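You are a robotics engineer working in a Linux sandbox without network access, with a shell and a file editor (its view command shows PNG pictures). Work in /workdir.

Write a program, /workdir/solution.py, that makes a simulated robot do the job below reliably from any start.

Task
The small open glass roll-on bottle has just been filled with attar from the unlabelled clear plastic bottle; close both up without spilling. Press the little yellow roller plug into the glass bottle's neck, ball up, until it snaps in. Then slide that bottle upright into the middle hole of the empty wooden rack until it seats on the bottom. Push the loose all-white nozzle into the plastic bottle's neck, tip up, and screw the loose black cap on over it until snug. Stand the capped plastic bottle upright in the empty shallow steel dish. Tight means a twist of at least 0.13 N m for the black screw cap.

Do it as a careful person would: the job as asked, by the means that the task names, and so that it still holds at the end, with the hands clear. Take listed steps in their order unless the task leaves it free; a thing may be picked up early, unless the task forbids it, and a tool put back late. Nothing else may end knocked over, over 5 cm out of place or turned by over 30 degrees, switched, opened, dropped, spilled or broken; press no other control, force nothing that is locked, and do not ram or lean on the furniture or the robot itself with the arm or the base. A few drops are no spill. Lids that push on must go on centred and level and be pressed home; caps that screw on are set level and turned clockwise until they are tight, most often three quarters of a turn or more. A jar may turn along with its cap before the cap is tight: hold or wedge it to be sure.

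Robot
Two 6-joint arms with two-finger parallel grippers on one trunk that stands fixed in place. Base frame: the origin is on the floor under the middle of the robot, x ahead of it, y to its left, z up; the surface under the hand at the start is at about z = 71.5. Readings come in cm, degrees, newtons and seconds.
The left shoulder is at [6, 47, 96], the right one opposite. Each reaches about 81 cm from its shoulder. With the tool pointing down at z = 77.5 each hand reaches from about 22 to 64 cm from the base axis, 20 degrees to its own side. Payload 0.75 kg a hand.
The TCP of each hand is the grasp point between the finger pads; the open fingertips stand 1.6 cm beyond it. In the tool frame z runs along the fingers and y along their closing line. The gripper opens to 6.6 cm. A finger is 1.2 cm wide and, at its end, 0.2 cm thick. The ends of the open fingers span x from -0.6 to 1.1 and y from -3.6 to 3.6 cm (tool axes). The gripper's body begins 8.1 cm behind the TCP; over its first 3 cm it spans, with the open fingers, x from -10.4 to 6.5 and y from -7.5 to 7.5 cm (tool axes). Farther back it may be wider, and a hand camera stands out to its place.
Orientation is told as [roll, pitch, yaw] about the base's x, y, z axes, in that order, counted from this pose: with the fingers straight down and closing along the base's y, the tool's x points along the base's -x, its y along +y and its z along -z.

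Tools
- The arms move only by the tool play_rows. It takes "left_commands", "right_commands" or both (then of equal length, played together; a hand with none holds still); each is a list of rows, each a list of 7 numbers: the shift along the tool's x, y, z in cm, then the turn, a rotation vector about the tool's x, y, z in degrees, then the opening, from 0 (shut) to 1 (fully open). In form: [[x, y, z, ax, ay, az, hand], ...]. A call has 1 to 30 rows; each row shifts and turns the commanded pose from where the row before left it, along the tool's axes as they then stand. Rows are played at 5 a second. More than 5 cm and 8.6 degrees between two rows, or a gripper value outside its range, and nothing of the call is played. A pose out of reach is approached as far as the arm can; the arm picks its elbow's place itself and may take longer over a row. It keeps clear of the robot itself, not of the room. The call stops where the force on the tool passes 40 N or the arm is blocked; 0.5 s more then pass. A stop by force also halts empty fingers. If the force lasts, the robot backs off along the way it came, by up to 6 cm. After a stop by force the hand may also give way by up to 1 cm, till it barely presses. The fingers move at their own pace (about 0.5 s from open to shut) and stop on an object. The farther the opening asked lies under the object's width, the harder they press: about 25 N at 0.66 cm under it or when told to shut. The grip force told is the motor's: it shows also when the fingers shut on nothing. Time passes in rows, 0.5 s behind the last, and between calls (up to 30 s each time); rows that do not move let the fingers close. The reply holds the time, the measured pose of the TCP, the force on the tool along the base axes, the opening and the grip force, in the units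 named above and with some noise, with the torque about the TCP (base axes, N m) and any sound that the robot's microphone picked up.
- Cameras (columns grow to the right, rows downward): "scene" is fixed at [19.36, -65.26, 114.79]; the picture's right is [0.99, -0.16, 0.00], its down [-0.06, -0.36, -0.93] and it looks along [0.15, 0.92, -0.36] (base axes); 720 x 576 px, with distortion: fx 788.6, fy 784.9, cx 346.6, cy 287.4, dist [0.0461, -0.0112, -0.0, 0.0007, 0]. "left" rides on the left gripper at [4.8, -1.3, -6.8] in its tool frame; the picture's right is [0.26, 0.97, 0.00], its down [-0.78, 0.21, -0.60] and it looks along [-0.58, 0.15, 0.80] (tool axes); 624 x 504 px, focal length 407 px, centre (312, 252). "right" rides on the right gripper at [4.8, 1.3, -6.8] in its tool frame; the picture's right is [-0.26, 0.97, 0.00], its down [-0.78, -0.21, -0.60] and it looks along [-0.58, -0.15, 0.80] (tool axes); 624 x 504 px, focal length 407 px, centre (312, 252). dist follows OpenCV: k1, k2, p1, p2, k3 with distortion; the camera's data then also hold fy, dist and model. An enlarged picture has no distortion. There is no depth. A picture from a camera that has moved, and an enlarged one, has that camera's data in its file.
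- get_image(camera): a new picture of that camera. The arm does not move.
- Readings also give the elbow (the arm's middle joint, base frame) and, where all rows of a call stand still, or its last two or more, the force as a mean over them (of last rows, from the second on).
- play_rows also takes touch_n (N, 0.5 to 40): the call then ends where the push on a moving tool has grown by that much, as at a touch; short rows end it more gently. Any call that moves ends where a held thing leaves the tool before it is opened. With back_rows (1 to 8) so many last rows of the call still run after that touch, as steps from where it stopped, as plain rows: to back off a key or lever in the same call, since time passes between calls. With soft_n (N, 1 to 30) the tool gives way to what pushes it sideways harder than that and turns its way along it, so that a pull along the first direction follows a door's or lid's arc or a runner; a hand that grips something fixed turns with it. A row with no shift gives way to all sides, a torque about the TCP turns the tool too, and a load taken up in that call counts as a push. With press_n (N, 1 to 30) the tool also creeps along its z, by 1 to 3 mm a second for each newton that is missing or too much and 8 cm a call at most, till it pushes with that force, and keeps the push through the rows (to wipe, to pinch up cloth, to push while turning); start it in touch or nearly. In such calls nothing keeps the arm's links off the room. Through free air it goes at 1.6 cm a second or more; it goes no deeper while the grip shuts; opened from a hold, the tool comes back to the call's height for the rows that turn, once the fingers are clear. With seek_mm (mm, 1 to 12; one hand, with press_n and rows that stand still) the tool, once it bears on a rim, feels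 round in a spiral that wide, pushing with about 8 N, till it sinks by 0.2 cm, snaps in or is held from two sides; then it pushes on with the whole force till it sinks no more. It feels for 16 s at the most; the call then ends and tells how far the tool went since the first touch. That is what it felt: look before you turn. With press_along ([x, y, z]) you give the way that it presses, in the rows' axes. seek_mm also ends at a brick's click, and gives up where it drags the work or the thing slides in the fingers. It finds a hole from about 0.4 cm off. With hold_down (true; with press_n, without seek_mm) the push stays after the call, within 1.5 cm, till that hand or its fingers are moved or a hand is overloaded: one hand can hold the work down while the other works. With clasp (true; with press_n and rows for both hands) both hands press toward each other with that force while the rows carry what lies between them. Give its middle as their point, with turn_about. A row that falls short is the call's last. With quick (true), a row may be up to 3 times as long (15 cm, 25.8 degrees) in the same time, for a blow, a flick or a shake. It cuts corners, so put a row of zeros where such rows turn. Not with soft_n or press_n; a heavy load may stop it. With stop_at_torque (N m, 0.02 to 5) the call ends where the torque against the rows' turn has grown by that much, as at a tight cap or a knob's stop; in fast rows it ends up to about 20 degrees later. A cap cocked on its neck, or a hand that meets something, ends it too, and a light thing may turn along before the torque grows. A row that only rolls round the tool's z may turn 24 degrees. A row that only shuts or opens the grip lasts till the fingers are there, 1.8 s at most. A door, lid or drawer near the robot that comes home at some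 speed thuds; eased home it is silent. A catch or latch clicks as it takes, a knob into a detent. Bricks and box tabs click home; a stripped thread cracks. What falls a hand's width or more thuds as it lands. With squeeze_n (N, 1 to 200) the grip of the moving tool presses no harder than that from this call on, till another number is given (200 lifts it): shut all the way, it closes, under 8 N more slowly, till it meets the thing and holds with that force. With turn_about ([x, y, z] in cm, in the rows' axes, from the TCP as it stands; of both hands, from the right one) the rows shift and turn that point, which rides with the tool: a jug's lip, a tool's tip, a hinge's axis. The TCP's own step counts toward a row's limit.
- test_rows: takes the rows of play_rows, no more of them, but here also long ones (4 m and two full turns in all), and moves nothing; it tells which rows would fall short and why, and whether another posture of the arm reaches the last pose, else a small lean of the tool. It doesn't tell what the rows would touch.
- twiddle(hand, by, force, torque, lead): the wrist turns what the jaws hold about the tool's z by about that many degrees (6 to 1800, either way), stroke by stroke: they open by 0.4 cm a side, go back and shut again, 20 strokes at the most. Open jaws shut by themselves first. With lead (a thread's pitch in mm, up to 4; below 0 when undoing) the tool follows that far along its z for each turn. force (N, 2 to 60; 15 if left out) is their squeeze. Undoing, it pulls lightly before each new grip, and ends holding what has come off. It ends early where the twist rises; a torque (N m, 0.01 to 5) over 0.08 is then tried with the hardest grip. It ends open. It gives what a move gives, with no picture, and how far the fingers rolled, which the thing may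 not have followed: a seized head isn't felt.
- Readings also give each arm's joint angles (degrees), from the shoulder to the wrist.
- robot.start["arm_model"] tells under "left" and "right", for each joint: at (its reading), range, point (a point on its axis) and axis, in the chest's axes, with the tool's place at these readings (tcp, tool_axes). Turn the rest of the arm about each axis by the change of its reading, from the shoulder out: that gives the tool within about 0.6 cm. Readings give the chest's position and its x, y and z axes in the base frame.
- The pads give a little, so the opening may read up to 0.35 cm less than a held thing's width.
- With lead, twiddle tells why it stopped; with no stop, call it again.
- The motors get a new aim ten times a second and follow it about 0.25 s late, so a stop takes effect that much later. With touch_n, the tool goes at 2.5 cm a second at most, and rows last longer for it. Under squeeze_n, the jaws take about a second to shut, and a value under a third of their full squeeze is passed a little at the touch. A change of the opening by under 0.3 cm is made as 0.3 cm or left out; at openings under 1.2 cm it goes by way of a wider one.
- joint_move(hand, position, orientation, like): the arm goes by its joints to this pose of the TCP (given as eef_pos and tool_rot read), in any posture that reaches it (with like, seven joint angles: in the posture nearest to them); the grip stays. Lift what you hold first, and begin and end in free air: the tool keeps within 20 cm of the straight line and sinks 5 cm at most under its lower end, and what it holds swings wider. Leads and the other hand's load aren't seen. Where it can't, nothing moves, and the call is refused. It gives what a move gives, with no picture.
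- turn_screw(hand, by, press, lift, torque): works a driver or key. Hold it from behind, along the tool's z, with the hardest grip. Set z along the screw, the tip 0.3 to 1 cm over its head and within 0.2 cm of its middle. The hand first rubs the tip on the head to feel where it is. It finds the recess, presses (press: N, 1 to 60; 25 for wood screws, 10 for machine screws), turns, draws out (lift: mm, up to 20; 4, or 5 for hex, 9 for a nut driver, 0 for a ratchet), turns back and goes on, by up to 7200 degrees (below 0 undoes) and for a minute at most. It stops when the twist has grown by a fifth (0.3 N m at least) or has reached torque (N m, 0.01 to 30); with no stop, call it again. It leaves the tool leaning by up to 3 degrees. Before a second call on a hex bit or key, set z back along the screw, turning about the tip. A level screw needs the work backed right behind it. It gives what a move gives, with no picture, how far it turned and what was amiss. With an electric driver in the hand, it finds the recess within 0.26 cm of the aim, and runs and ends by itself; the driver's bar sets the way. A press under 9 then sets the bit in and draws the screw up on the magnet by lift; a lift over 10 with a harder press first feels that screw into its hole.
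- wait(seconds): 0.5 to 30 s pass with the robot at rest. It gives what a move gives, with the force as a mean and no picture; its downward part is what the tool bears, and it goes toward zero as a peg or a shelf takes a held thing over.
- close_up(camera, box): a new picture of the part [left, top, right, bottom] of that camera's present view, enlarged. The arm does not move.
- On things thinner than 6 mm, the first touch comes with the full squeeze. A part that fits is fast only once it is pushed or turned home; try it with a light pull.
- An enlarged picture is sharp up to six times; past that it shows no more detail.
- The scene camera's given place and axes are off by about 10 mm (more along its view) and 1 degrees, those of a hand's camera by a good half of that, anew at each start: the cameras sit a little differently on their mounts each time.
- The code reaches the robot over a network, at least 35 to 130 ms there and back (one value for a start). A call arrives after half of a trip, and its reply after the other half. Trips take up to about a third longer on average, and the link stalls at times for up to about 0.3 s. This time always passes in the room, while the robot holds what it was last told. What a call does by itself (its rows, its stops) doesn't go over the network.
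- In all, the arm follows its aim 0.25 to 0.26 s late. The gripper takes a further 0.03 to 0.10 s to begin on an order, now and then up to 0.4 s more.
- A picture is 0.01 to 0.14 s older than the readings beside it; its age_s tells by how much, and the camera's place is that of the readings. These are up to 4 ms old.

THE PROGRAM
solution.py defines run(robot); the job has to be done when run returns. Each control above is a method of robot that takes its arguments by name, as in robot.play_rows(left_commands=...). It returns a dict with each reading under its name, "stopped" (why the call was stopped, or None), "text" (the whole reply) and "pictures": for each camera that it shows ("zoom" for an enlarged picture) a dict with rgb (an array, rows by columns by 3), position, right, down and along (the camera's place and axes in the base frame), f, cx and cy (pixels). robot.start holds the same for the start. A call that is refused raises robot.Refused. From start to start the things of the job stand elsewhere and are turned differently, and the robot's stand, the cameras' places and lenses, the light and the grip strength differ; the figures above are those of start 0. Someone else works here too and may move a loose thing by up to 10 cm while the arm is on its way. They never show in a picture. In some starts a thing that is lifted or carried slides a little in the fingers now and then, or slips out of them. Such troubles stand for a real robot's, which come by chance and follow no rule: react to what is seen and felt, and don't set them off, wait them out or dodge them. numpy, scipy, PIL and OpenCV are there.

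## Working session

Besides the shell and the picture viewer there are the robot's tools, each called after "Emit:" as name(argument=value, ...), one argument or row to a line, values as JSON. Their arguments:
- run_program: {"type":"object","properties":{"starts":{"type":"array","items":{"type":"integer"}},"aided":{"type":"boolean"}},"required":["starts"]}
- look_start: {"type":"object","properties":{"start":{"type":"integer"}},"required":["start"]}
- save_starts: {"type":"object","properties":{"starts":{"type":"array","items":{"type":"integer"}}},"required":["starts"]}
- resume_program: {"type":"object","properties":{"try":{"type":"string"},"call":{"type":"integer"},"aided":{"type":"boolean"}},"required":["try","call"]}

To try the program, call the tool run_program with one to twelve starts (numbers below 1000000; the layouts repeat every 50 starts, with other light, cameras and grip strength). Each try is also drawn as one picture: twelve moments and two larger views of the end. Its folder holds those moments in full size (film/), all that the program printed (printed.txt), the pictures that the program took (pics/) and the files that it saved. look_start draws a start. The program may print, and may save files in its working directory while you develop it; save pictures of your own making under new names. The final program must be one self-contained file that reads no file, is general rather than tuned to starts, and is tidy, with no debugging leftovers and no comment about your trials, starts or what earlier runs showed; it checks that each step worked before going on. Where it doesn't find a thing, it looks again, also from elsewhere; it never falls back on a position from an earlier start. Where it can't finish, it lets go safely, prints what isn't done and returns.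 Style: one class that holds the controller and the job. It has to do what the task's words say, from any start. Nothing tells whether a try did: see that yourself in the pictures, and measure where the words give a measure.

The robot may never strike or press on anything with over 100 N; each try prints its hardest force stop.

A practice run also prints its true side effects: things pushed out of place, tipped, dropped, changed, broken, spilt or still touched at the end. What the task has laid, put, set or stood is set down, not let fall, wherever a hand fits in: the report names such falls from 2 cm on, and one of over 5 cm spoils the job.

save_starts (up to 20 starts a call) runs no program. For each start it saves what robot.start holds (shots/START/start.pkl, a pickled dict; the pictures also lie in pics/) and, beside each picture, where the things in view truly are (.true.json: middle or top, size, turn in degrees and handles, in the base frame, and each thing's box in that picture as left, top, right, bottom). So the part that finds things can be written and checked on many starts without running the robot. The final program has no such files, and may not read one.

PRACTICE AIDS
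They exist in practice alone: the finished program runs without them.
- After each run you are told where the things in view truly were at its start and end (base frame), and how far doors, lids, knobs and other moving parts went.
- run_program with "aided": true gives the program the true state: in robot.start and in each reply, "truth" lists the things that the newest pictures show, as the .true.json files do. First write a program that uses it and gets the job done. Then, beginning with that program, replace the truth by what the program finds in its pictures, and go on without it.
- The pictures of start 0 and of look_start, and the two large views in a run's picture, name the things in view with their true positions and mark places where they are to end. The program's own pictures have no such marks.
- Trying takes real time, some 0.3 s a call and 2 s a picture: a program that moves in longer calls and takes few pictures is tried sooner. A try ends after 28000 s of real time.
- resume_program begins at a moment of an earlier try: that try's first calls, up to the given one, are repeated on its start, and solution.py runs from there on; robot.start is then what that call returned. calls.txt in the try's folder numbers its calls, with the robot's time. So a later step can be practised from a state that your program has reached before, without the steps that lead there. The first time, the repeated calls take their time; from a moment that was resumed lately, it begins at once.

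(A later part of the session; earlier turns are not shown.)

```bash
cd /workdir; ls; wc -l src/*.py; cat src/p1_geometry.py src/p3_control.py
```

```text
__pycache__
build.sh
dev
layouts.json
m1.png
m2.png
mont.py
pics
runs
shots
show.sh
solution.py
src
start0
sum.sh
tab.py
  1247 src/job.py
   195 src/p1_geometry.py
   346 src/p2_vision.py
   178 src/p3_control.py
   126 src/p4_looking.py
   273 src/p5_handling.py
   129 src/p6_job.py
  2494 total
"""Closes a roll-on bottle and a plastic bottle and puts both away. Lengths in cm, angles in radians."""
import itertools
from types import SimpleNamespace

import cv2
import numpy as np
from scipy.spatial.transform import Rotation

DEG = np.pi / 180
UP = np.array([0.0, 0.0, 1.0])
TABLE = 71.5
CRUISE = 13.0  # height over the table at which the hand and its load pass over everything

# ---------------------------------------------------------------- the arms

JOINTS = [0, 1, 3, 4, 5, 6]  # the joints of the readings that move
DOWN = np.diag([-1.0, 1.0, -1.0])  # the tool's axes at zero roll, pitch and yaw
TIP = np.array([0.31, 0.0, 1.68])  # between the fingertips, in the tool frame
PADS = np.array([0.31, 0.0, 0.9])  # between the pads
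WRIST = np.array([0.0, 0.0, -20.0])
REACH, STRETCH = 55.5, 58.0  # from shoulder to wrist: for fine work, and at the most
FULL_OPENING = 6.6
LAG = np.array([0.0, -1.3, -0.35, 0.0, 0.0, 0.0]) * DEG  # command minus reading, midway in the friction
SLACK = np.array([0.1, 1.1, 0.3, 0.2, 0.2, 0.22]) * DEG  # how far a command must lead to beat the friction
JERK = np.array([0.06, 0.13, 0.2, 0.1, 0.12, 0.12]) * DEG  # scatter of a joint's small step
STIFFNESS = np.array([150.0, 160.0, 290.0, 45.0, 48.0, 80.0])  # N m / rad
# Likely size of an arm's errors: joint zeros, sag per N m, base shift and turn, camera shift and turn, fingers.
ERRORS = np.r_[[2 * DEG] * 6, np.array([0.01, 0.1, 0.1, 0.5, 0.5, 0.5]) * DEG, [0.5] * 3, [0.5 * DEG] * 3,
               [0.5] * 3, [0.5 * DEG] * 3, [0.08] * 3]


def rotation(vector):
    return cv2.Rodrigues(np.asarray(vector, float))[0]


def rotation_vector(matrix):
    return Rotation.from_matrix(matrix).as_rotvec()


def orthonormal(columns):
    left, _, right = np.linalg.svd(np.array(columns, float).T)
    return left @ right


def wrap(angle):
    return (angle + np.pi) % (2 * np.pi) - np.pi


def heading(vector):
    return np.arctan2(vector[..., 1], vector[..., 0])


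def over(place, height):
    """The point at this height over a place on the table."""
    return np.array([place[0], place[1], TABLE + height])


def apart(one, other):
    return np.hypot(one[0] - other[0], one[1] - other[1])


def attitude(yaw, lean=0.0):
    """Tool axes for fingers that point down and lean forward, in the direction of the yaw."""
    return rotation(UP * yaw) @ rotation([0, -lean, 0]) @ DOWN


def side_grip(foot):
    """For the left hand round the plastic bottle: the place of its pads, its way back, and its axes."""
    return over(foot, 5.7), attitude(-95 * DEG)[:, 0], attitude(-95 * DEG, 78 * DEG)


def yaw_of(axes):
    return np.arctan2(-axes[0, 1], axes[1, 1])


def lean_of(axes):
    return np.arctan2(-axes[2, 0], -axes[2, 2])


def bearing(arm, point):
    return heading(np.asarray(point)[:2] - arm.shoulder[:2])


def make_arm(start, name):
    model, picture = start["arm_model"][name], start["pictures"][name]
    chest = np.array(start["chest position"])
    points, spindles = np.array(model["point"])[JOINTS] + chest, np.array(model["axis"])[JOINTS]
    tcp, axes = np.array(model["tcp"]) + chest, orthonormal(model["tool_axes"])
    zero = np.array(model["at"])[JOINTS] * DEG
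    return SimpleNamespace(
        name=name, side=np.sign(points[1, 1]), shoulder=points[1], points=points, tcp=tcp, axes=axes, zero=zero,
        spindles=spindles / np.linalg.norm(spindles, axis=1)[:, None], limits=np.array(model["range"])[JOINTS] * DEG,
        eye=axes.T @ (picture["position"] - tcp), sight=axes.T @ camera_axes(picture),
        lens=np.array([picture["f"], picture["cx"], picture["cy"]]), size=np.array(picture["rgb"].shape[1::-1]),
        errors=np.zeros(len(ERRORS)), joints=zero.copy(), command=zero.copy(), lag=LAG.copy(),
        opening=FULL_OPENING, load=None, hold=None, origin=None)


def spindle(arm):
    """The point between the fingertips that is nearest to the wrist's axis."""
    return np.array([np.clip(-arm.errors[24], -0.02, 0.3), 0.0, TIP[2]])


def camera_axes(picture):
    return orthonormal([picture["right"], picture["down"], picture["along"]])


def chain(arm, joints):
    """The TCP and the tool's axes as the motors tell them, with a point on each joint and its axis."""
    turn, shift, points, spindles = np.eye(3), np.zeros(3), np.empty((6, 3)), np.empty((6, 3))
    for i, angle in enumerate(joints - arm.zero):
        points[i], spindles[i] = turn @ arm.points[i] + shift, turn @ arm.spindles[i]
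        turn = turn @ rotation(arm.spindles[i] * angle)
        shift = points[i] - turn @ arm.points[i]
    return turn @ arm.tcp + shift, turn @ arm.axes, points, spindles


def jacobian(arm, joints, tip):
    tcp, axes, points, spindles = chain(arm, joints)
    return np.vstack([np.cross(spindles, tcp + axes @ tip - points).T, spindles.T])


def weight_torques(arm, joints):
    """Roughly what the arm's own weight asks of each joint, in N m."""
    tcp, axes, points, spindles = chain(arm, joints)
    masses = ((1, (points[1] + points[2]) / 2, 8.0), (3, (points[2] + points[4]) / 2, 8.0),
              (4, points[4] + axes[:, 2] * 7, 8.0), (5, tcp + axes @ [-6, 0, -10], 2.0))
    return sum(weight / 100 * (np.cross(centre - points, -UP) * spindles).sum(1) * (np.arange(6) <= joint)
               for joint, centre, weight in masses)


def flange(arm, joints, errors, torques=None):
    """Where the tool frame truly is, given the arm's errors."""
    torques = weight_torques(arm, joints) if torques is None else torques
    tcp, axes = chain(arm, joints + errors[:6] + errors[6:12] * torques)[:2]
    turn = rotation(errors[15:18])
    return turn @ (tcp - arm.shoulder) + arm.shoulder + errors[12:15], turn @ axes


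def tool_pose(arm, joints, tip):
    """True place of a point that rides with the fingers, and the tool's true axes."""
    tcp, axes = flange(arm, joints, arm.errors)
    return tcp + axes @ (tip + arm.errors[24:27]), axes


def camera_pose(arm, joints, errors, torques=None):
    tcp, axes = flange(arm, joints, errors, torques)
    return tcp + axes @ (arm.eye + errors[18:21]), axes @ rotation(errors[21:24]) @ arm.sight


def solve(arm, point, axes, joints, tip=None):
    """Joint readings that bring the tip truly to a pose (without a tip: that read as this TCP), and the miss."""
    scale = np.array([1, 1, 1, 20, 20, 20])
    for _ in range(40):
        now, turn = chain(arm, joints)[:2] if tip is None else tool_pose(arm, joints, tip)
        miss = np.r_[point - now, rotation_vector(axes @ turn.T)] * scale
        if np.abs(miss).max() < 1e-3:
            break
        slopes = jacobian(arm, joints, np.zeros(3) if tip is None else tip) * scale[:, None]
        step = np.linalg.solve(slopes.T @ slopes + 0.01 * np.eye(6), slopes.T @ miss)
        joints = joints + step * min(1.0, 0.3 / np.abs(step).max())
    return joints, np.linalg.norm(miss)


def posture(arm, point, axes, tip):
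    """Joint readings for a pose, with the elbow up as at the start and the wrist bent as the fingers point."""
    joints, was, now = arm.zero.copy(), bearing(arm, arm.tcp), bearing(arm, point)
    joints[0] += (now - was) * np.sign(arm.spindles[0, 2])
    joints[5] += (wrap(yaw_of(axes) - now) - wrap(yaw_of(arm.axes) - was)) * np.sign(arm.spindles[5, 2])
    joints[4] *= 1 if axes[2, 2] < -0.5 else -0.7
    return solve(arm, point, axes, joints, tip)[0]


def at_ease(arm, joints, margin):
    """Whether the joints are this far from their ends, and the wrist twice as far from straight."""
    return np.abs(joints[:, None] - arm.limits).min() > margin and abs(joints[4]) > 2 * margin and all(
        (arm.limits[:, 0] < joints) & (joints < arm.limits[:, 1]))


def line(arm, joints, point, axes, tip, pace, margin=4 * DEG):
    """Joint readings that take the tip straight to a pose, so many cm a step; None if the arm can't."""
    start, start_axes = tool_pose(arm, joints, tip)
    yaws = [bearing(arm, p) + wrap(yaw_of(a) - bearing(arm, p)) for p, a in ((start, start_axes), (point, axes))]
    first, last = (rotation(-UP * yaw) @ a for yaw, a in zip(yaws, (start_axes, axes)))
    lean = rotation_vector(last @ first.T)
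    swing = np.hypot(np.linalg.norm(lean), yaws[1] - yaws[0])
    count, path = int(max(np.linalg.norm(point - start) / pace, swing / (7 * DEG))) + 1, [joints]
    for share in np.arange(1, count + 1) / count:
        turn = rotation(UP * np.interp(share, [0, 1], yaws)) @ rotation(lean * share) @ first
        joints, miss = solve(arm, start + (point - start) * share, turn, joints, tip)
        if miss > 0.5 or not at_ease(arm, joints, margin) and at_ease(arm, path[0], margin):
            return None
        path.append(joints)



# ---------------------------------------------------------------- the controller

# Views of a survey: the place looked at (from the rack), yaw and lean in degrees, the camera's height.
OUTLOOKS = {
    "right": [((-7, -12), 90, 0, 26), ((-10, -18), 0, 0, 28), ((-10, -20), -45, 0, 24), ((-7, -8), 50, 20, 26),
              ((-12, -12), 150, 0, 26), ((-18, -28), 40, -10, 30), ((-20, -12), 80, 0, 30), ((-20, -24), 120, 10, 26)],
    "left": [((-5, -3), -45, -5, 34), ((-4, 2), -90, 0, 24), ((-7, 0), 0, 0, 28), ((-8, 2), 50, 0, 24),
             ((-6, 0), -45, 20, 26), ((-10, 0), -150, 0, 26), ((-20, -14), -70, 0, 32), ((-20, 0), -20, -10, 30),
             ((-20, -4), -120, 10, 26)],
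}
# The hand as balls (x, y, z, radius) in the tool frame: a finger with y counted from its pad, and the rest,
# which takes in the camera's line of sight.
FINGER_BALLS = np.array([[0.3, 0.1, 1.2, 0.6], [0.15, 0.5, 0, 1.0], [0, 1.1, -1.5, 1.4], [0, 1.2, -3.0, 1.8],
                         [0, 1.0, -4.8, 2.5]])
BODY_BALLS = np.array([[4.9, 1.3, -7.2, 2.4], [4.9, -1.3, -7.2, 2.4], [0, 5.5, -10.5, 2.5], [0, -5.5, -10.5, 2.5],
                       [0, 0, -10.5, 2.5], [-4.5, 0, -11, 2.8], [-8.3, 0, -11, 2.8], [2.6, 0, -2.5, 0.8],
                       [1.4, 0, 0, 0.5]])
SHELF = (17.8, 89.0)  # the arms keep off the robot's own shelf up to this x and z
TWIST = np.array([7, 14, 21, 14, 7, 0, -7, -14, -21, -14, -7, 0]) * DEG
TIGHT = 0.35  # N m as the wrist reads it: the 0.13 that is asked, the joint's friction and a margin


class Trouble(Exception):
    """A step that can't be finished."""


class AttarJob:
    """Controller of both arms, and the job done with them."""

    def __init__(self, robot):
        self.robot, self.reply = robot, robot.start
        self.left, self.right = make_arm(robot.start, "left"), make_arm(robot.start, "right")
        self.arms = (self.right, self.left)
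        self.things = [make_thing(name) for name in SHAPES]
        self.rack, self.dish, self.plug, self.nozzle, self.cap, self.plastic, self.glass = self.things
        self.loose = list(self.things)  # what is still to be looked for on the table
        self.edge = None  # the x of the table's front edge, at the most
        self.snaps = 0  # how many the microphone has heard

    # ------------------------------------------------------------ moving

    def read(self, reply):
        self.reply, self.snaps = reply, self.snaps + ("snap" in reply["text"])
        for arm in self.arms:
            axes = Rotation.from_euler("xyz", reply[arm.name + "_tool_rot"], degrees=True).as_matrix() @ DOWN
            guess = np.array(reply[arm.name + "_joint angles"])[JOINTS] * DEG
            arm.joints = solve(arm, np.array(reply[arm.name + "_eef_pos"]), axes, guess)[0]
            if arm.load is not None:
                arm.load.foot = self.pose(arm, arm.hold)[0]

    def rest(self, seconds=0.5):
        self.read(self.robot.wait(seconds=seconds))

    def other(self, arm):
        return self.left if arm is self.right else self.right

    def width(self, arm):
        return self.reply[arm.name + "_grip_width"]

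    def twist(self, arm):
        """The torque with which the wrist turns clockwise."""
        return -chain(arm, arm.joints)[1][:, 2] @ self.reply[arm.name + "_moment"]

    def pose(self, arm, tip=TIP):
        return tool_pose(arm, arm.joints, tip)

    def play(self, arm, commands, **options):
        """Send joint commands as rows. Returns whether all of them were played."""
        rows, (point, axes) = [], chain(arm, arm.command)[:2]
        for command in commands:
            goal, goal_axes = chain(arm, command)[:2]
            turn = rotation_vector(axes.T @ goal_axes)
            count = int(max(np.linalg.norm(goal - point) / 4.5, np.linalg.norm(turn) / (8.3 * DEG))) + 1
            for _ in range(count):
                rows.append(np.r_[axes.T @ (goal - point) / count, turn / count / DEG, arm.opening / FULL_OPENING])
                axes = axes @ rotation(turn / count)
            point = goal
        for first in range(0, len(rows), 30):
            part = np.array(rows[first:first + 30]).tolist()
            self.read(self.robot.play_rows(**{arm.name + "_commands": part}, **options))
            if self.reply["stopped"] or "out of reach" in self.reply["text"]:
                arm.command, arm.lag = arm.joints.copy(), LAG.copy()
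                return False
        arm.command = commands[-1].copy()
        return True

    def anchor(self, arm, joints=None):
        """Command joints outright, in free air; by default the present ones, as rows only add up, and drift."""
        command = (arm.joints if joints is None else joints) + LAG
        point, axes = chain(arm, command)[:2]
        angles = Rotation.from_matrix(axes @ DOWN.T).as_euler("xyz", degrees=True)
        try:
            self.read(self.robot.joint_move(hand=arm.name, position=point.tolist(), orientation=angles.tolist(),
                                            like=np.insert(command / DEG, 2, 0).tolist()))
        except self.robot.Refused:
            return False
        arm.command, arm.lag = arm.joints.copy() if self.reply["stopped"] else command, LAG.copy()
        return not self.reply["stopped"]

    def move(self, arm, point, axes=None, tip=TIP, pace=3.5):
        """Take the tip along a straight line, so many cm a row, leading each joint by its friction."""
        path = line(arm, arm.joints, point, self.pose(arm)[1] if axes is None else axes, tip, pace)
        if path is None:
            raise Trouble(f"the {arm.name} hand can't reach {np.round(point).tolist()}")
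        leads = arm.lag + SLACK * np.clip(np.diff(path, axis=0) / 1e-3, -1, 1)
        commands = list(path[1:] + leads)
        if self.play(arm, commands + commands[-1:] * (len(commands) > 2)):
            arm.lag += 0.6 * (arm.command - arm.joints - leads[-1])
        elif self.reply["stopped"] or np.linalg.norm(self.pose(arm, tip)[0] - point) > 3:
            raise Trouble(f"the {arm.name} hand was stopped on its way")

    def nudge(self, arm, step):
        """Turn some joints a little, and keep the others stuck where they are."""
        moving = np.abs(step) > 1e-6
        still = np.clip(arm.command - arm.joints - arm.lag, -0.6 * SLACK, 0.6 * SLACK)
        lead = arm.lag + np.where(moving, np.sign(step) * SLACK, still)
        if self.play(arm, [arm.joints + step + lead]):
            arm.lag += np.where(moving, 0.6 * (arm.command - arm.joints - lead), 0)

    def settle(self, arm, point, axes, tip=TIP, across=0.05, height=0.1, tries=14):
        """Creep up to a pose with as few joints as possible. Returns whether it is reached."""
        scale, relaxed = 1 / np.array([across, across, height] + [DEG] * 3), False
        for left in range(tries, -1, -1):
            now, turn = self.pose(arm, tip)
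            miss = np.r_[point - now, rotation_vector(axes @ turn.T)] * scale
            there = np.hypot(*miss[:2]) < 1 and abs(miss[2]) < 1 and np.linalg.norm(miss[3:]) < 1.3
            if there and relaxed:
                return True
            relaxed = there or not left
            if relaxed:  # A joint that is left at the edge of its friction would creep on.
                self.play(arm, [arm.joints + arm.lag])
                continue
            slopes, choices = jacobian(arm, arm.joints, tip) * scale[:, None], []
            for chosen in itertools.product((0, 1), repeat=6):
                step = np.linalg.lstsq(slopes * chosen, miss, rcond=None)[0] * chosen
                cost = np.sum((slopes @ step - miss) ** 2) + 0.25 * np.sum((slopes * chosen * JERK) ** 2)
                choices.append((cost if any(chosen) else np.inf, step))
            self.nudge(arm, min(choices, key=lambda choice: choice[0])[1])
        return there

    def grip(self, arm, opening, squeeze=200):
        arm.opening = opening
        self.play(arm, [arm.command], squeeze_n=squeeze)
        return self.width(arm)

    def aim(self, arm, place, tip, sink, force=0.0, turn=0.0):
        """The joint command that brings the tip to a place near by, with the wrist turned, and bears down there:
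        toward a point so many cm lower, and with about this force more. The stiff base and elbow stay as they are."""
        joints = arm.joints + np.eye(6)[5] * turn * np.sign(arm.spindles[5, 2])
        slopes, free = jacobian(arm, joints, tip), [1, 3, 4]
        joints[free] += np.linalg.solve(slopes[:3, free], place - tool_pose(arm, joints, tip)[0])
        joints[1] -= sink / slopes[2, 1]
        lead = np.clip(slopes[2] / -10, -1, 1) * np.where(np.arange(6) == 1, 1, min(force / 6, 1))
        return joints + arm.lag + SLACK * lead - slopes[2] * force / 100 / STIFFNESS

    def roll(self, arm, angle, command=None, step=8 * DEG, **options):
        """Turn the wrist alone, counter-clockwise as seen from above."""
        command = arm.command if command is None else command
        turns = np.linspace(0, angle, int(abs(angle) / step) + 2) * np.sign(arm.spindles[5, 2])
        return self.play(arm, [command + np.eye(6)[5] * turn for turn in turns], **options)

    def travel(self, arm, point, axes, tip=TIP, height=CRUISE):
        """Rise to cruising height, cross over and come down to a pose."""
        start, pace = self.pose(arm, tip)[0], 3.5 if arm.load is None else 1.5
        if start[2] < TABLE + height - 0.5:
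            self.move(arm, over(start, height), tip=tip, pace=min(pace, 2))
        self.move(arm, np.r_[point[:2], max(point[2], TABLE + height)], axes, tip, pace)
        if arm.load is None:
            self.anchor(arm)
        if point[2] < TABLE + height:
            self.move(arm, point, axes, tip, min(pace, 2))

    def park(self, arm):
        point = over([28, 42 * arm.side], 24)
        if apart(self.pose(arm)[0], point) > 3:
            self.travel(arm, point, attitude(0))
```

```bash
cd /workdir; cat src/p4_looking.py src/p6_job.py
```

```text
    # ------------------------------------------------------------ looking

    def snapshot(self, arm, point=None, span=None):
        """A picture from the hand at rest; given a point, an enlarged one of so many cm round it."""
        self.rest()
        if point is None:
            picture = self.robot.get_image(camera=arm.name)["pictures"][arm.name]
        else:
            eye, axes = camera_pose(arm, arm.joints, arm.errors)
            ray = (point - eye) @ axes
            half = np.clip(span / 2 * arm.lens[0] / np.linalg.norm(ray) / arm.size[1], 1 / 12, 1 / 2) * arm.size
            middle = np.clip(arm.lens[1:] + arm.lens[0] * ray[:2] / ray[2], half, arm.size - half)
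            box = np.rint(np.r_[middle - half, middle + half]).astype(int).tolist()
            picture = self.robot.close_up(camera=arm.name, box=box)["pictures"]["zoom"]
        axes = camera_axes(picture) @ arm.sight.T
        arm.joints = solve(arm, picture["position"] - axes @ arm.eye, axes, arm.joints)[0]
        return make_view(arm, picture, self.width(arm))

    def overlook(self, arm, place, yaw, lean, height):
        """A picture of a place on the table, with the camera at this height over it. Angles in degrees."""
        axes = attitude(yaw * DEG, lean * DEG)
        ray = axes @ arm.sight @ [0, -0.22, 1]
        eye = over(place, 0) + ray * height / ray[2]
        wrist = eye + axes @ (WRIST - arm.eye) - arm.shoulder
        eye[:2] -= wrist[:2] * max(0.0, 1 - np.sqrt(STRETCH ** 2 - wrist[2] ** 2) / np.hypot(*wrist[:2]))
        self.travel(arm, eye + axes @ (TIP - arm.eye), axes)
        return self.snapshot(arm)

    def find_rack(self, arm):
        """Look from one side after another till the rack's holes show."""
        for place, yaw in (((46, 4), 45), ((46, 8), 90), ((50, 8), 0), ((42, 14), 70), ((42, -10), 20)):
            view = self.overlook(arm, place, yaw, 0, 33)
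            middles = find_holes(view, self.rack)
            if middles is not None:
                self.rack.foot, self.rack.yaw = over(middles[2], 0), heading(middles[-1] - middles[0])
                self.edge = self.rack.foot[0] - 30 if self.edge is None else self.edge
                return view
        raise Trouble("the rack isn't to be seen")

    def survey(self):
        """Look over the table with both hands and find what stands on it. Before the first step, calibrate too."""
        views = []
        for arm, other in (self.arms, self.arms[::-1]):
            self.park(other)
            self.grip(arm, FULL_OPENING)
            if not views and self.rack in self.loose:
                views.append(self.find_rack(arm))
            views += [self.overlook(arm, self.rack.foot[:2] + offset, *pose) for offset, *pose in OUTLOOKS[arm.name]]
        if self.plug in self.loose:
            self.learn_errors(views)
        elif self.rack in self.loose:
            self.place_rack(views)
        self.take_stock(views, [thing for thing in self.loose if thing is not self.rack])
        for thing in self.loose:
            if thing.foot is None:
                raise Trouble(f"the {thing.name} isn't to be seen")

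    def take_stock(self, views, things):
        known = [self.rack]
        for thing in things:
            thing.foot = find_thing(views, thing, known)
            known += [thing] * (thing.foot is not None)
        return known

    def learn_errors(self, views):
        """Calibrate on the rack's holes and the fingers, then on the opaque things as well."""
        own_views = [[view for view in views if view.arm is arm] for arm in self.arms]
        for view in views:
            view.arm.errors = np.zeros(len(ERRORS))
            middles = find_holes(refresh(view), self.rack)
            if middles is not None:
                sight_holes(view, self.rack, middles, 0.5)
        for own in own_views:
            sight_fingers(own, 1.3)
        calibrate(self.arms, views, [self.rack])
        marks = self.take_stock(views, [self.dish, self.plug, self.nozzle, self.cap])
        for reach in (1.2, 0.4):
            for view in views:
                view.sightings.clear()
                sight_holes(view, self.rack, holes(self.rack), reach)
                for thing in marks[1:]:
                    outline = ring_outline(view, thing.rings, thing.foot)
                    sight(view, thing.name, mark_of(thing), thing.foot + mark_of(thing), outline, reach)
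            for own in own_views:
                sight_fingers(own, 0.3)
            miss = calibrate(self.arms, views, marks)
        if miss > 1.0 or min(sum(len(view.sightings) for view in own) for own in own_views) < 30:
            raise Trouble("the pictures don't agree on where the arms are")

    def spot(self, arm, thing, reach):
        """Correct a thing's place by up to so many cm, from an enlarged picture. Returns whether it shows there."""
        view = self.snapshot(arm, thing.foot + mark_of(thing), 2 * (thing.rings[0][0] + reach) + 1.5)
        view.clear = cover(view, [other for other in self.things if top_of(other) > top_of(thing) + 1
                                  and apart(view.eye, other.foot) < apart(view.eye, thing.foot) + 2.5])
        foot, fit, share = fit_rings(view, thing, thing.foot, reach)
        if fit < 0.3 or share < 0.2:
            return False
        thing.foot = foot
        return True

    def measure(self, arm, thing, reach):
        if not self.spot(arm, thing, reach):
            raise Trouble(f"the {thing.name} isn't where it was")

    def inspect(self, arm, stand):
        """Look from above whether the rack or the dish still stands where it stood."""
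        self.park(self.other(arm))
        self.grip(arm, FULL_OPENING)
        view = self.overlook(arm, stand.foot, bearing(arm, stand.foot) / DEG, 0, 26)
        if stand is self.rack:
            self.place_rack([view], 0.2)
        else:
            self.measure(arm, stand, 1.2)

    def place_rack(self, views, tolerance=0.0):
        """Correct the rack's place by those of its holes that show in these views."""
        feet = []
        for view in views:
            sight_holes(view, self.rack, holes(self.rack), 0.7)
            feet += [trace_back(view, pixel, TABLE + offset[2]) - rotation(UP * self.rack.yaw) @ offset
                     for _, offset, pixel in view.sightings]
        if len(feet) < 2:
            raise Trouble("the rack isn't where it was")
        if apart(np.median(feet, axis=0), self.rack.foot) > tolerance:
            self.rack.foot = np.median(feet, axis=0)

    # ------------------------------------------------------------ the job

    def within_reach(self, part):
        """The arm that is nearest to a small part, once it can take that part upright."""
        arm = min(self.arms, key=lambda arm: apart(arm.shoulder, part.foot))
        self.bring(part, lambda foot: self.stance(arm, part, foot) is not None)
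        return arm

    def plug_glass(self):
        arm = self.within_reach(self.plug)
        self.bring(self.glass, lambda foot: self.takes(arm, self.glass, foot, self.plug) is not None)
        self.press_in(arm, self.plug, self.glass)

    def rack_glass(self):
        rack, glass = self.rack, self.glass
        arm, axes = self.fetch(glass, rack)
        mouth = holes(rack)[2]
        self.approach(arm, mouth + UP * 0.2, axes, arm.hold)
        for depth in (0.5, 1.1, 1.7):
            self.settle(arm, mouth - UP * depth, axes, arm.hold, 0.1, 0.2, tries=4)
            if glass.foot[2] > mouth[2] - depth + 0.45:
                raise Trouble("the glass bottle doesn't go into the rack")
        self.set_down(arm, rack.foot + UP * rack.floor, axes)
        self.measure(arm, glass, 0.6)
        self.inspect(arm, rack)
        if apart(glass.foot, rack.foot) > 0.8:
            raise Trouble("the glass bottle isn't seated in the rack")
        self.loose = [thing for thing in self.loose if thing not in (glass, rack)]

    def fit_nozzle(self):
        arm, bottle = self.within_reach(self.nozzle), self.plastic
        self.bring(bottle, lambda foot: self.can_steady(bottle, foot)
                   and self.takes(arm, bottle, foot, self.nozzle) is not None)
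        self.press_in(arm, self.nozzle, bottle)

    def screw_cap(self):
        """Set the cap on and run it down with one hand, pressing so that the table holds the bottle."""
        cap, bottle = self.cap, self.plastic
        if cap not in self.loose:
            return
        arm = self.within_reach(cap)
        self.bring(bottle, lambda foot: self.can_steady(bottle, foot) and apart(arm.shoulder, foot) < REACH)
        self.pick(arm, cap, self.stance(arm, cap, cap.foot), spindle(arm))
        self.enter(arm, bottle, attitude(bearing(arm, bottle.foot) + 135 * DEG), 0.6)
        self.join(bottle, cap)
        for stroke, force in enumerate((3, 5)):
            if stroke:
                self.regrip(arm, bottle, 280 * DEG, cap.seat + 0.15)
            for _ in range(4):
                place = np.r_[bottle.foot[:2], arm.load.foot[2]]
                self.roll(arm, -70 * DEG, self.aim(arm, place, arm.hold, 0.25, force))
        self.release(arm)
        bottle.foot = over(cap.foot, 0)

    def tighten_cap(self):
        """Hold the bottle with the left hand while the right one turns the cap tight."""
        arm, bottle = self.right, self.plastic
        self.bring(bottle, lambda foot: self.can_steady(bottle, foot))
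        self.pick(arm, bottle, attitude(135 * DEG), spindle(arm))
        self.steady(bottle)
        twists = [0.0]
        while np.mean(twists[-2:]) < TIGHT:
            if len(twists) > 160:
                raise Trouble("the cap doesn't get tight")
            if len(twists) % 13 == 0:
                self.regrip(arm, bottle, 135 * DEG - yaw_of(self.pose(arm)[1]), 0)
            self.roll(arm, -3 * DEG)
            twists.append(self.twist(arm))
        self.play(arm, [arm.joints + arm.lag] * 2)
        self.stand_off()
        self.release(arm)
        bottle.foot[2] = TABLE

    def dish_plastic(self):
        dish, bottle = self.dish, self.plastic
        arm, axes = self.fetch(bottle, dish)
        self.set_down(arm, dish.foot + UP * dish.floor, axes, 0.6)
        self.measure(arm, bottle, 0.8)
        self.inspect(arm, dish)
        if apart(bottle.foot, dish.foot) > 1.5:
            raise Trouble("the plastic bottle doesn't stand in the dish")

    def clear_hands(self):
        """Put back what a hand still carries, and bring both hands upright and up from the table."""
        if lean_of(self.pose(self.left)[1]) > 60 * DEG:
            self.stand_off()
        for arm in self.arms:
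            if arm.load in self.loose and self.width(arm) > 0.2:
                self.haul(arm, *arm.origin, 1.2)
                self.set_down(arm, *arm.origin)
            elif arm.load is not None:
                self.release(arm)
            point = self.pose(arm)[0]
            if point[2] < TABLE + CRUISE:
                self.move(arm, over(point, CRUISE), pace=1)

    def attempt(self, step, afresh):
        """Do a step; after a trouble, look at everything anew and try again. Returns the trouble that remains."""
        trouble = None
        for _ in range(5):
            try:
                if afresh or trouble:
                    self.clear_hands()
                    self.survey()
                step()
                return None
            except (Trouble, self.robot.Refused) as error:
                trouble = error
                print(f"Trouble: {trouble}.")
        return trouble

    def work(self):
        steps = [(self.plug_glass, "pressing the roller plug in"), (self.rack_glass, "racking the glass bottle"),
                 (self.fit_nozzle, "pressing the nozzle in"), (self.screw_cap, "screwing the cap on"),
                 (self.tighten_cap, "tightening the cap"), (self.dish_plastic, "standing the bottle in the dish")]
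        for number, (step, _) in enumerate(steps):
            if self.attempt(step, afresh=number == 0):
                print("Not done:", ", ".join(text for _, text in steps[number:]) + ".")
                break
        for action in (self.clear_hands, lambda: self.park(self.right), lambda: self.park(self.left)):
            try:
                action()
            except (Trouble, self.robot.Refused) as error:
                print(f"The hands may not be clear: {error}.")


def run(robot):
    AttarJob(robot).work()
```

```bash
cd /workdir; cat src/p5_handling.py
```

```text
    # ------------------------------------------------------------ planning

    def gaps(self, points, ignore):
        """How far points are beside and above each pillar of the things on the table and of the robot's shelf."""
        solid = np.vstack([pillars(thing) for thing in self.things if thing.foot is not None and thing not in ignore]
                          + [[SHELF[0] - 1e3, 0, SHELF[1], 1e3]])
        aside = np.linalg.norm(points[:, None, :2] - solid[:, :2], axis=-1) - solid[:, 3]
        return aside, points[:, None, 2] - solid[:, 2]

    def thing_room(self, thing, foot):
        aside, above = self.gaps(foot[None], [thing])
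        return np.maximum(aside - thing.profile[0][0], above).min()

    def hand_room(self, point, axes, opening, ignore):
        """The room round a hand whose fingertips are at this point."""
        finger = FINGER_BALLS + [0, opening / 2, 0, 0]
        balls = np.vstack([finger, finger * [1, -1, 1, 1], BODY_BALLS])
        aside, above = np.maximum(self.gaps(point + (balls[:, :3] - TIP) @ axes.T, ignore), 0)
        return (np.hypot(aside, above) - balls[:, 3:]).min()

    def stance(self, arm, thing, foot, ignore=(), lean=0.0, sway=0.0):
        """The tool's axes that hold a thing at a place with most room to spare, and to sway in; None if none do."""
        point, choices = foot + UP * thing.grip, []
        for turn in np.arange(-135, 136, 15) * DEG:
            axes = attitude(bearing(arm, point) + turn, lean)
            if np.linalg.norm(point + axes @ (WRIST - TIP) - arm.shoulder) < REACH:
                room = min(self.hand_room(point, rotation(UP * angle) @ axes, opening_for(thing), [thing, *ignore])
                           for angle in {-sway, 0.0, sway})
                choices += [(0.3 * abs(turn) - min(room, 2.0), axes)] * int(room > 0.3)
        for _, axes in sorted(choices, key=lambda choice: choice[0]):
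            if at_ease(arm, posture(arm, point, axes, TIP), 11 * DEG):
                return axes
        return None

    def route(self, thing, start, goal, ignore=()):
        """The arm, and its axes at both ends, that can take a thing from place to place with the least lean."""
        for lean in np.array([0, 10, 15, 20, 25, 30, 35]) * DEG:
            for arm in sorted(self.arms, key=lambda arm: apart(arm.shoulder, goal)):
                last = self.stance(arm, thing, goal, ignore, lean)
                first = None if last is None else self.stance(arm, thing, start, ignore, lean)
                if first is not None and line(arm, posture(arm, start + UP * thing.grip, first, TIP),
                                              goal + UP * thing.grip, last, TIP, 5, 9 * DEG) is not None:
                    return arm, first, last
        return None

    def takes(self, arm, bottle, foot, part):
        """The tool's axes that put a part on a bottle which stands at this place; None if none do."""
        return self.stance(arm, part, foot + UP * part.seat, [bottle], sway=TWIST.max())

    def can_steady(self, bottle, foot):
        """Whether the left hand can hold a bottle at this place from the side, with the right one over it."""
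        body, back, axes = side_grip(foot)
        return apart(self.right.shoulder, foot) < REACH - 0.6 and apart(self.left.shoulder, foot) < REACH + 5 and all(
            self.hand_room(body + back * way, axes, FULL_OPENING, [bottle, self.nozzle, self.cap]) > 0.3
            for way in (-1, 3, 7))

    def free_places(self, thing):
        """Places with room round them and well within reach, the best first."""
        places = [over(place, 0) for place in PLAN[::5, ::5].reshape(-1, 2)
                  if max(SHELF[0] + 9, self.edge + 3.5) < place[0] < self.edge + 22 and abs(place[1]) < 25]
        rooms = [self.thing_room(thing, place) for place in places]
        costs = [apart(place, thing.foot) - 3 * min(room, 4) - 2 * min(place[0] - SHELF[0], 11)
                 for place, room in zip(places, rooms)]
        return [places[i] for i in np.argsort(costs) if rooms[i] > 1.5]

    # ------------------------------------------------------------ handling

    def approach(self, arm, point, axes, tip):
        """Come down the last bit to a pose, beginning squarely over it."""
        self.move(arm, point + UP * 0.9, axes, tip, pace=1.5)
        self.settle(arm, point + UP * 0.8, axes, tip, 0.1, 0.3, tries=4)
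        self.move(arm, point + UP * 0.15, axes, tip, pace=0.5)
        self.settle(arm, point, axes, tip, 0.07, 0.07)
        if np.linalg.norm(self.pose(arm, tip)[0] - point) > 0.4:
            raise Trouble(f"the {arm.name} hand doesn't get into position")

    def pick(self, arm, thing, axes, tip=TIP):
        """Look at a thing from above and from near by, and grip it where it stands."""
        self.park(self.other(arm))
        self.travel(arm, over(thing.foot, max(CRUISE, top_of(thing) + 5)), axes, tip)
        self.grip(arm, opening_for(thing))
        self.measure(arm, thing, 1.2)
        self.move(arm, over(thing.foot, top_of(thing) + 1.2), axes, tip, pace=2)
        self.measure(arm, thing, 0.3)
        self.approach(arm, thing.foot + UP * thing.grip, axes, tip)
        if lean_of(axes) < 5 * DEG:
            self.spot(arm, thing, 0.2)
            self.settle(arm, thing.foot + UP * thing.grip, axes, tip, 0.13, 0.12)
        arm.origin = thing.foot, axes
        self.take(arm, thing)

    def take(self, arm, thing):
        """Shut the jaws on a thing, and note where it lies in them."""
        if thing is self.nozzle:  # The fingertips rest on its flange, or it would swing between them.
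            self.grip(arm, 1.3)
            self.play(arm, [self.aim(arm, thing.foot + UP * thing.rim, TIP, 0.2)] * 3)
        self.grip(arm, 0.0)
        self.rest()
        tcp, axes = self.pose(arm, np.zeros(3))
        arm.load, arm.hold = thing, axes.T @ (thing.foot - tcp)
        arm.hold[1] = 0.0
        if not self.holds(arm):
            self.release(arm)
            raise Trouble(f"the {thing.name} wasn't gripped properly")

    def let_go(self, arm):
        """Stop pressing and open the jaws."""
        self.play(arm, [arm.joints + arm.lag] * 2)
        self.grip(arm, opening_for(arm.load))
        arm.load = None

    def release(self, arm):
        thing, (foot, axes) = arm.load, self.pose(arm, arm.hold)
        self.let_go(arm)
        self.move(arm, foot + UP * (height_of(thing) - thing.grip + 1.5), axes, arm.hold, pace=1)

    def holds(self, arm):
        return arm.load is not None and abs(self.width(arm) - arm.load.width) < 0.3

    def check_hold(self, arm):
        if not self.holds(arm):
            raise Trouble(f"the {arm.load.name} slipped in the fingers")

    def headroom(self, arm, goal, axes, least):
        """The least height, from this one up, at which the load and the hand pass everything on the way to a goal."""
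        thing = arm.load
        path = line(arm, arm.joints, over(goal, thing.foot[2] - TABLE), axes, arm.hold, 1.0)
        poses = [tool_pose(arm, joints, arm.hold) for joints in ([] if path is None else path)]
        for height in np.arange(least, CRUISE - 1.5):
            if poses and all(self.thing_room(thing, over(foot, height)) > 1 and self.hand_room(
                    over(foot, height + thing.grip), turn, thing.width, [thing]) > 0.5 for foot, turn in poses):
                return height
        return max(least, CRUISE - 1.5)

    def haul(self, arm, goal, axes, above):
        """Take the load to a height over a goal, no higher than the way there needs."""
        self.travel(arm, over(goal, above), axes, arm.hold, self.headroom(arm, goal, axes, above))

    def lower(self, arm, foot, axes):
        """Lower the load till it stands. Returns how far above the place it has come to rest."""
        self.move(arm, foot + UP * 0.25, axes, arm.hold, pace=0.5)
        for _ in range(3):
            self.play(arm, [self.aim(arm, foot, arm.hold, 0.25)] * 2)
            if arm.load.foot[2] < foot[2] + 0.15:
                break
        return arm.load.foot[2] - foot[2]

    def set_down(self, arm, foot, axes, leeway=np.inf):
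        thing = arm.load
        if self.lower(arm, foot, axes) > leeway:
            raise Trouble(f"the {thing.name} doesn't come down")
        self.release(arm)
        thing.foot[2] = foot[2]

    def bring(self, thing, suits):
        """Unless its own place suits, stand a thing at one that does, and that still would a little aside."""
        if suits(thing.foot):
            return
        for goal in self.free_places(thing):
            if all(suits(goal + [x, y, 0]) for x, y in ((0, 0), (0.5, 0.5), (0.5, -0.5), (-0.7, 0))):
                route = self.route(thing, thing.foot, goal)
                if route is not None:
                    arm, first, last = route
                    self.pick(arm, thing, first)
                    self.haul(arm, goal, last, 1.2)
                    self.set_down(arm, goal, last)
                    return
        raise Trouble(f"the {thing.name} can't be brought to a place that suits")

    def fetch(self, thing, stand):
        """Take a bottle to just over the rack or the dish. Returns the arm and its axes."""
        goal = stand.foot + UP * stand.floor
        self.bring(thing, lambda foot: self.route(thing, foot, goal, [stand]) is not None)
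        route = self.route(thing, thing.foot, goal, [stand])
        if route is None:
            raise Trouble(f"the {stand.name} is out of reach")
        arm, first, last = route
        self.inspect(arm, stand)
        self.pick(arm, thing, first)
        self.haul(arm, stand.foot, last, height_of(stand) + 1.2)
        self.check_hold(arm)
        return arm, last

    def enter(self, arm, bottle, axes, depth):
        """Bring the load over a bottle's mouth and twist it to and fro till it has sunk in by this depth."""
        level, aside = height_of(bottle), (1.0 + arm.load.profile[0][0]) * axes[:, 0]
        self.haul(arm, bottle.foot - 2.2 * axes[:, 0], axes, level + 2.5)
        for _ in range(6):
            self.check_hold(arm)
            self.measure(arm, bottle, 1.2)
            self.move(arm, over(bottle.foot, level + 1.0) - aside, axes, arm.hold, pace=1)
            self.measure(arm, bottle, 0.3)
            if self.twist_in(arm, over(bottle.foot, bottle.rim), level, axes, depth):
                return
            self.move(arm, over(arm.load.foot, level + 1.2), axes, arm.hold, pace=0.6)
            self.move(arm, over(bottle.foot, level + 2.5) - aside, axes, arm.hold, pace=1.5)
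        raise Trouble(f"the {arm.load.name} doesn't go into place on the {bottle.name}")

    def twist_in(self, arm, mouth, level, axes, depth):
        self.move(arm, over(mouth, level + 0.9), axes, arm.hold, pace=1)
        self.move(arm, mouth + UP * 0.55, axes, arm.hold, pace=0.5)
        self.settle(arm, mouth + UP * 0.3, axes, arm.hold, 0.05, 0.13)
        lowest, stalls = mouth[2], 0
        while stalls < 3:
            self.play(arm, [self.aim(arm, np.r_[mouth[:2], lowest], arm.hold, 0.35, turn=turn) for turn in TWIST])
            height = arm.load.foot[2]
            if height < mouth[2] - depth or not self.holds(arm):
                return True
            lowest, stalls = min(lowest, height), stalls + 1 if height > lowest - 0.12 else 0
        return False

    def press_in(self, arm, part, bottle):
        """Take a push-fit part, set it into a bottle's neck and press harder and harder till it snaps in."""
        first, axes = self.stance(arm, part, part.foot), self.takes(arm, bottle, bottle.foot, part)
        if first is None or axes is None:
            raise Trouble(f"there is no room for the hand at the {part.name} or the {bottle.name}")
        self.pick(arm, part, first)
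        snaps = self.snaps
        self.enter(arm, bottle, axes, 0.3)
        for _ in range(4):
            for force in (4, 8, 11, 14, 17, 20):
                cocked = force > 8 and arm.load.foot[2] > TABLE + part.seat + 0.45
                if self.snaps > snaps or cocked or not self.holds(arm):
                    break
                command = self.aim(arm, np.r_[bottle.foot[:2], arm.load.foot[2]], arm.hold, 0.2, force)
                self.play(arm, [(arm.command + command) / 2, command, command])
            if self.snaps > snaps:
                self.join(bottle, part)
                self.release(arm)
                return
            self.regrip(arm, bottle, 0.0, part.seat + 0.1)
        self.release(arm)
        raise Trouble(f"the {part.name} didn't snap in")

    def join(self, bottle, part):
        crown(bottle, part)
        self.things.remove(part)
        self.loose.remove(part)

    def regrip(self, arm, bottle, angle, level):
        """Let go of a part on its bottle, so that it rights itself, turn the wrist and take the part again."""
        thing = arm.load
        self.let_go(arm)
        self.roll(arm, angle)
        thing.foot = over(thing.foot, level)
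        self.spot(arm, thing, 0.8)
        bottle.foot = over(thing.foot, 0)
        self.settle(arm, thing.foot + UP * thing.grip, attitude(yaw_of(self.pose(arm)[1])), spindle(arm), 0.08, 0.2)
        self.take(arm, thing)

    def steady(self, bottle):
        """Hold a bottle's body from the side with the left hand."""
        arm, (body, back, axes) = self.left, side_grip(bottle.foot)
        self.grip(arm, FULL_OPENING)
        if not self.anchor(arm, posture(arm, over([30, 22], 22), axes, PADS)):
            raise Trouble("the left hand can't turn sideways")
        self.move(arm, body + 9 * back + 4 * UP, axes, PADS, pace=2)
        self.move(arm, body + 6 * back + 0.3 * UP, axes, PADS, pace=1)
        self.move(arm, body, axes, PADS, pace=1)
        self.settle(arm, body, axes, PADS, 0.15, 0.2)
        self.grip(arm, 0.0, squeeze=20)
        self.rest(1)
        if abs(self.width(arm) - 2 * bottle.profile[0][0]) > 0.7:
            raise Trouble(f"the {bottle.name} wasn't gripped properly")

    def stand_off(self):
        """Open the left hand, draw it back from the bottle and turn it upright again."""
        arm, (point, axes) = self.left, self.pose(self.left, PADS)
        self.grip(arm, FULL_OPENING)
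        self.move(arm, point + 7 * side_grip(point)[1] + 0.5 * UP, axes, PADS, pace=1)
        self.move(arm, over([30, 22], 22), axes, PADS, pace=2)
        self.anchor(arm, posture(arm, over([28, 42], 24), attitude(0), TIP))
```

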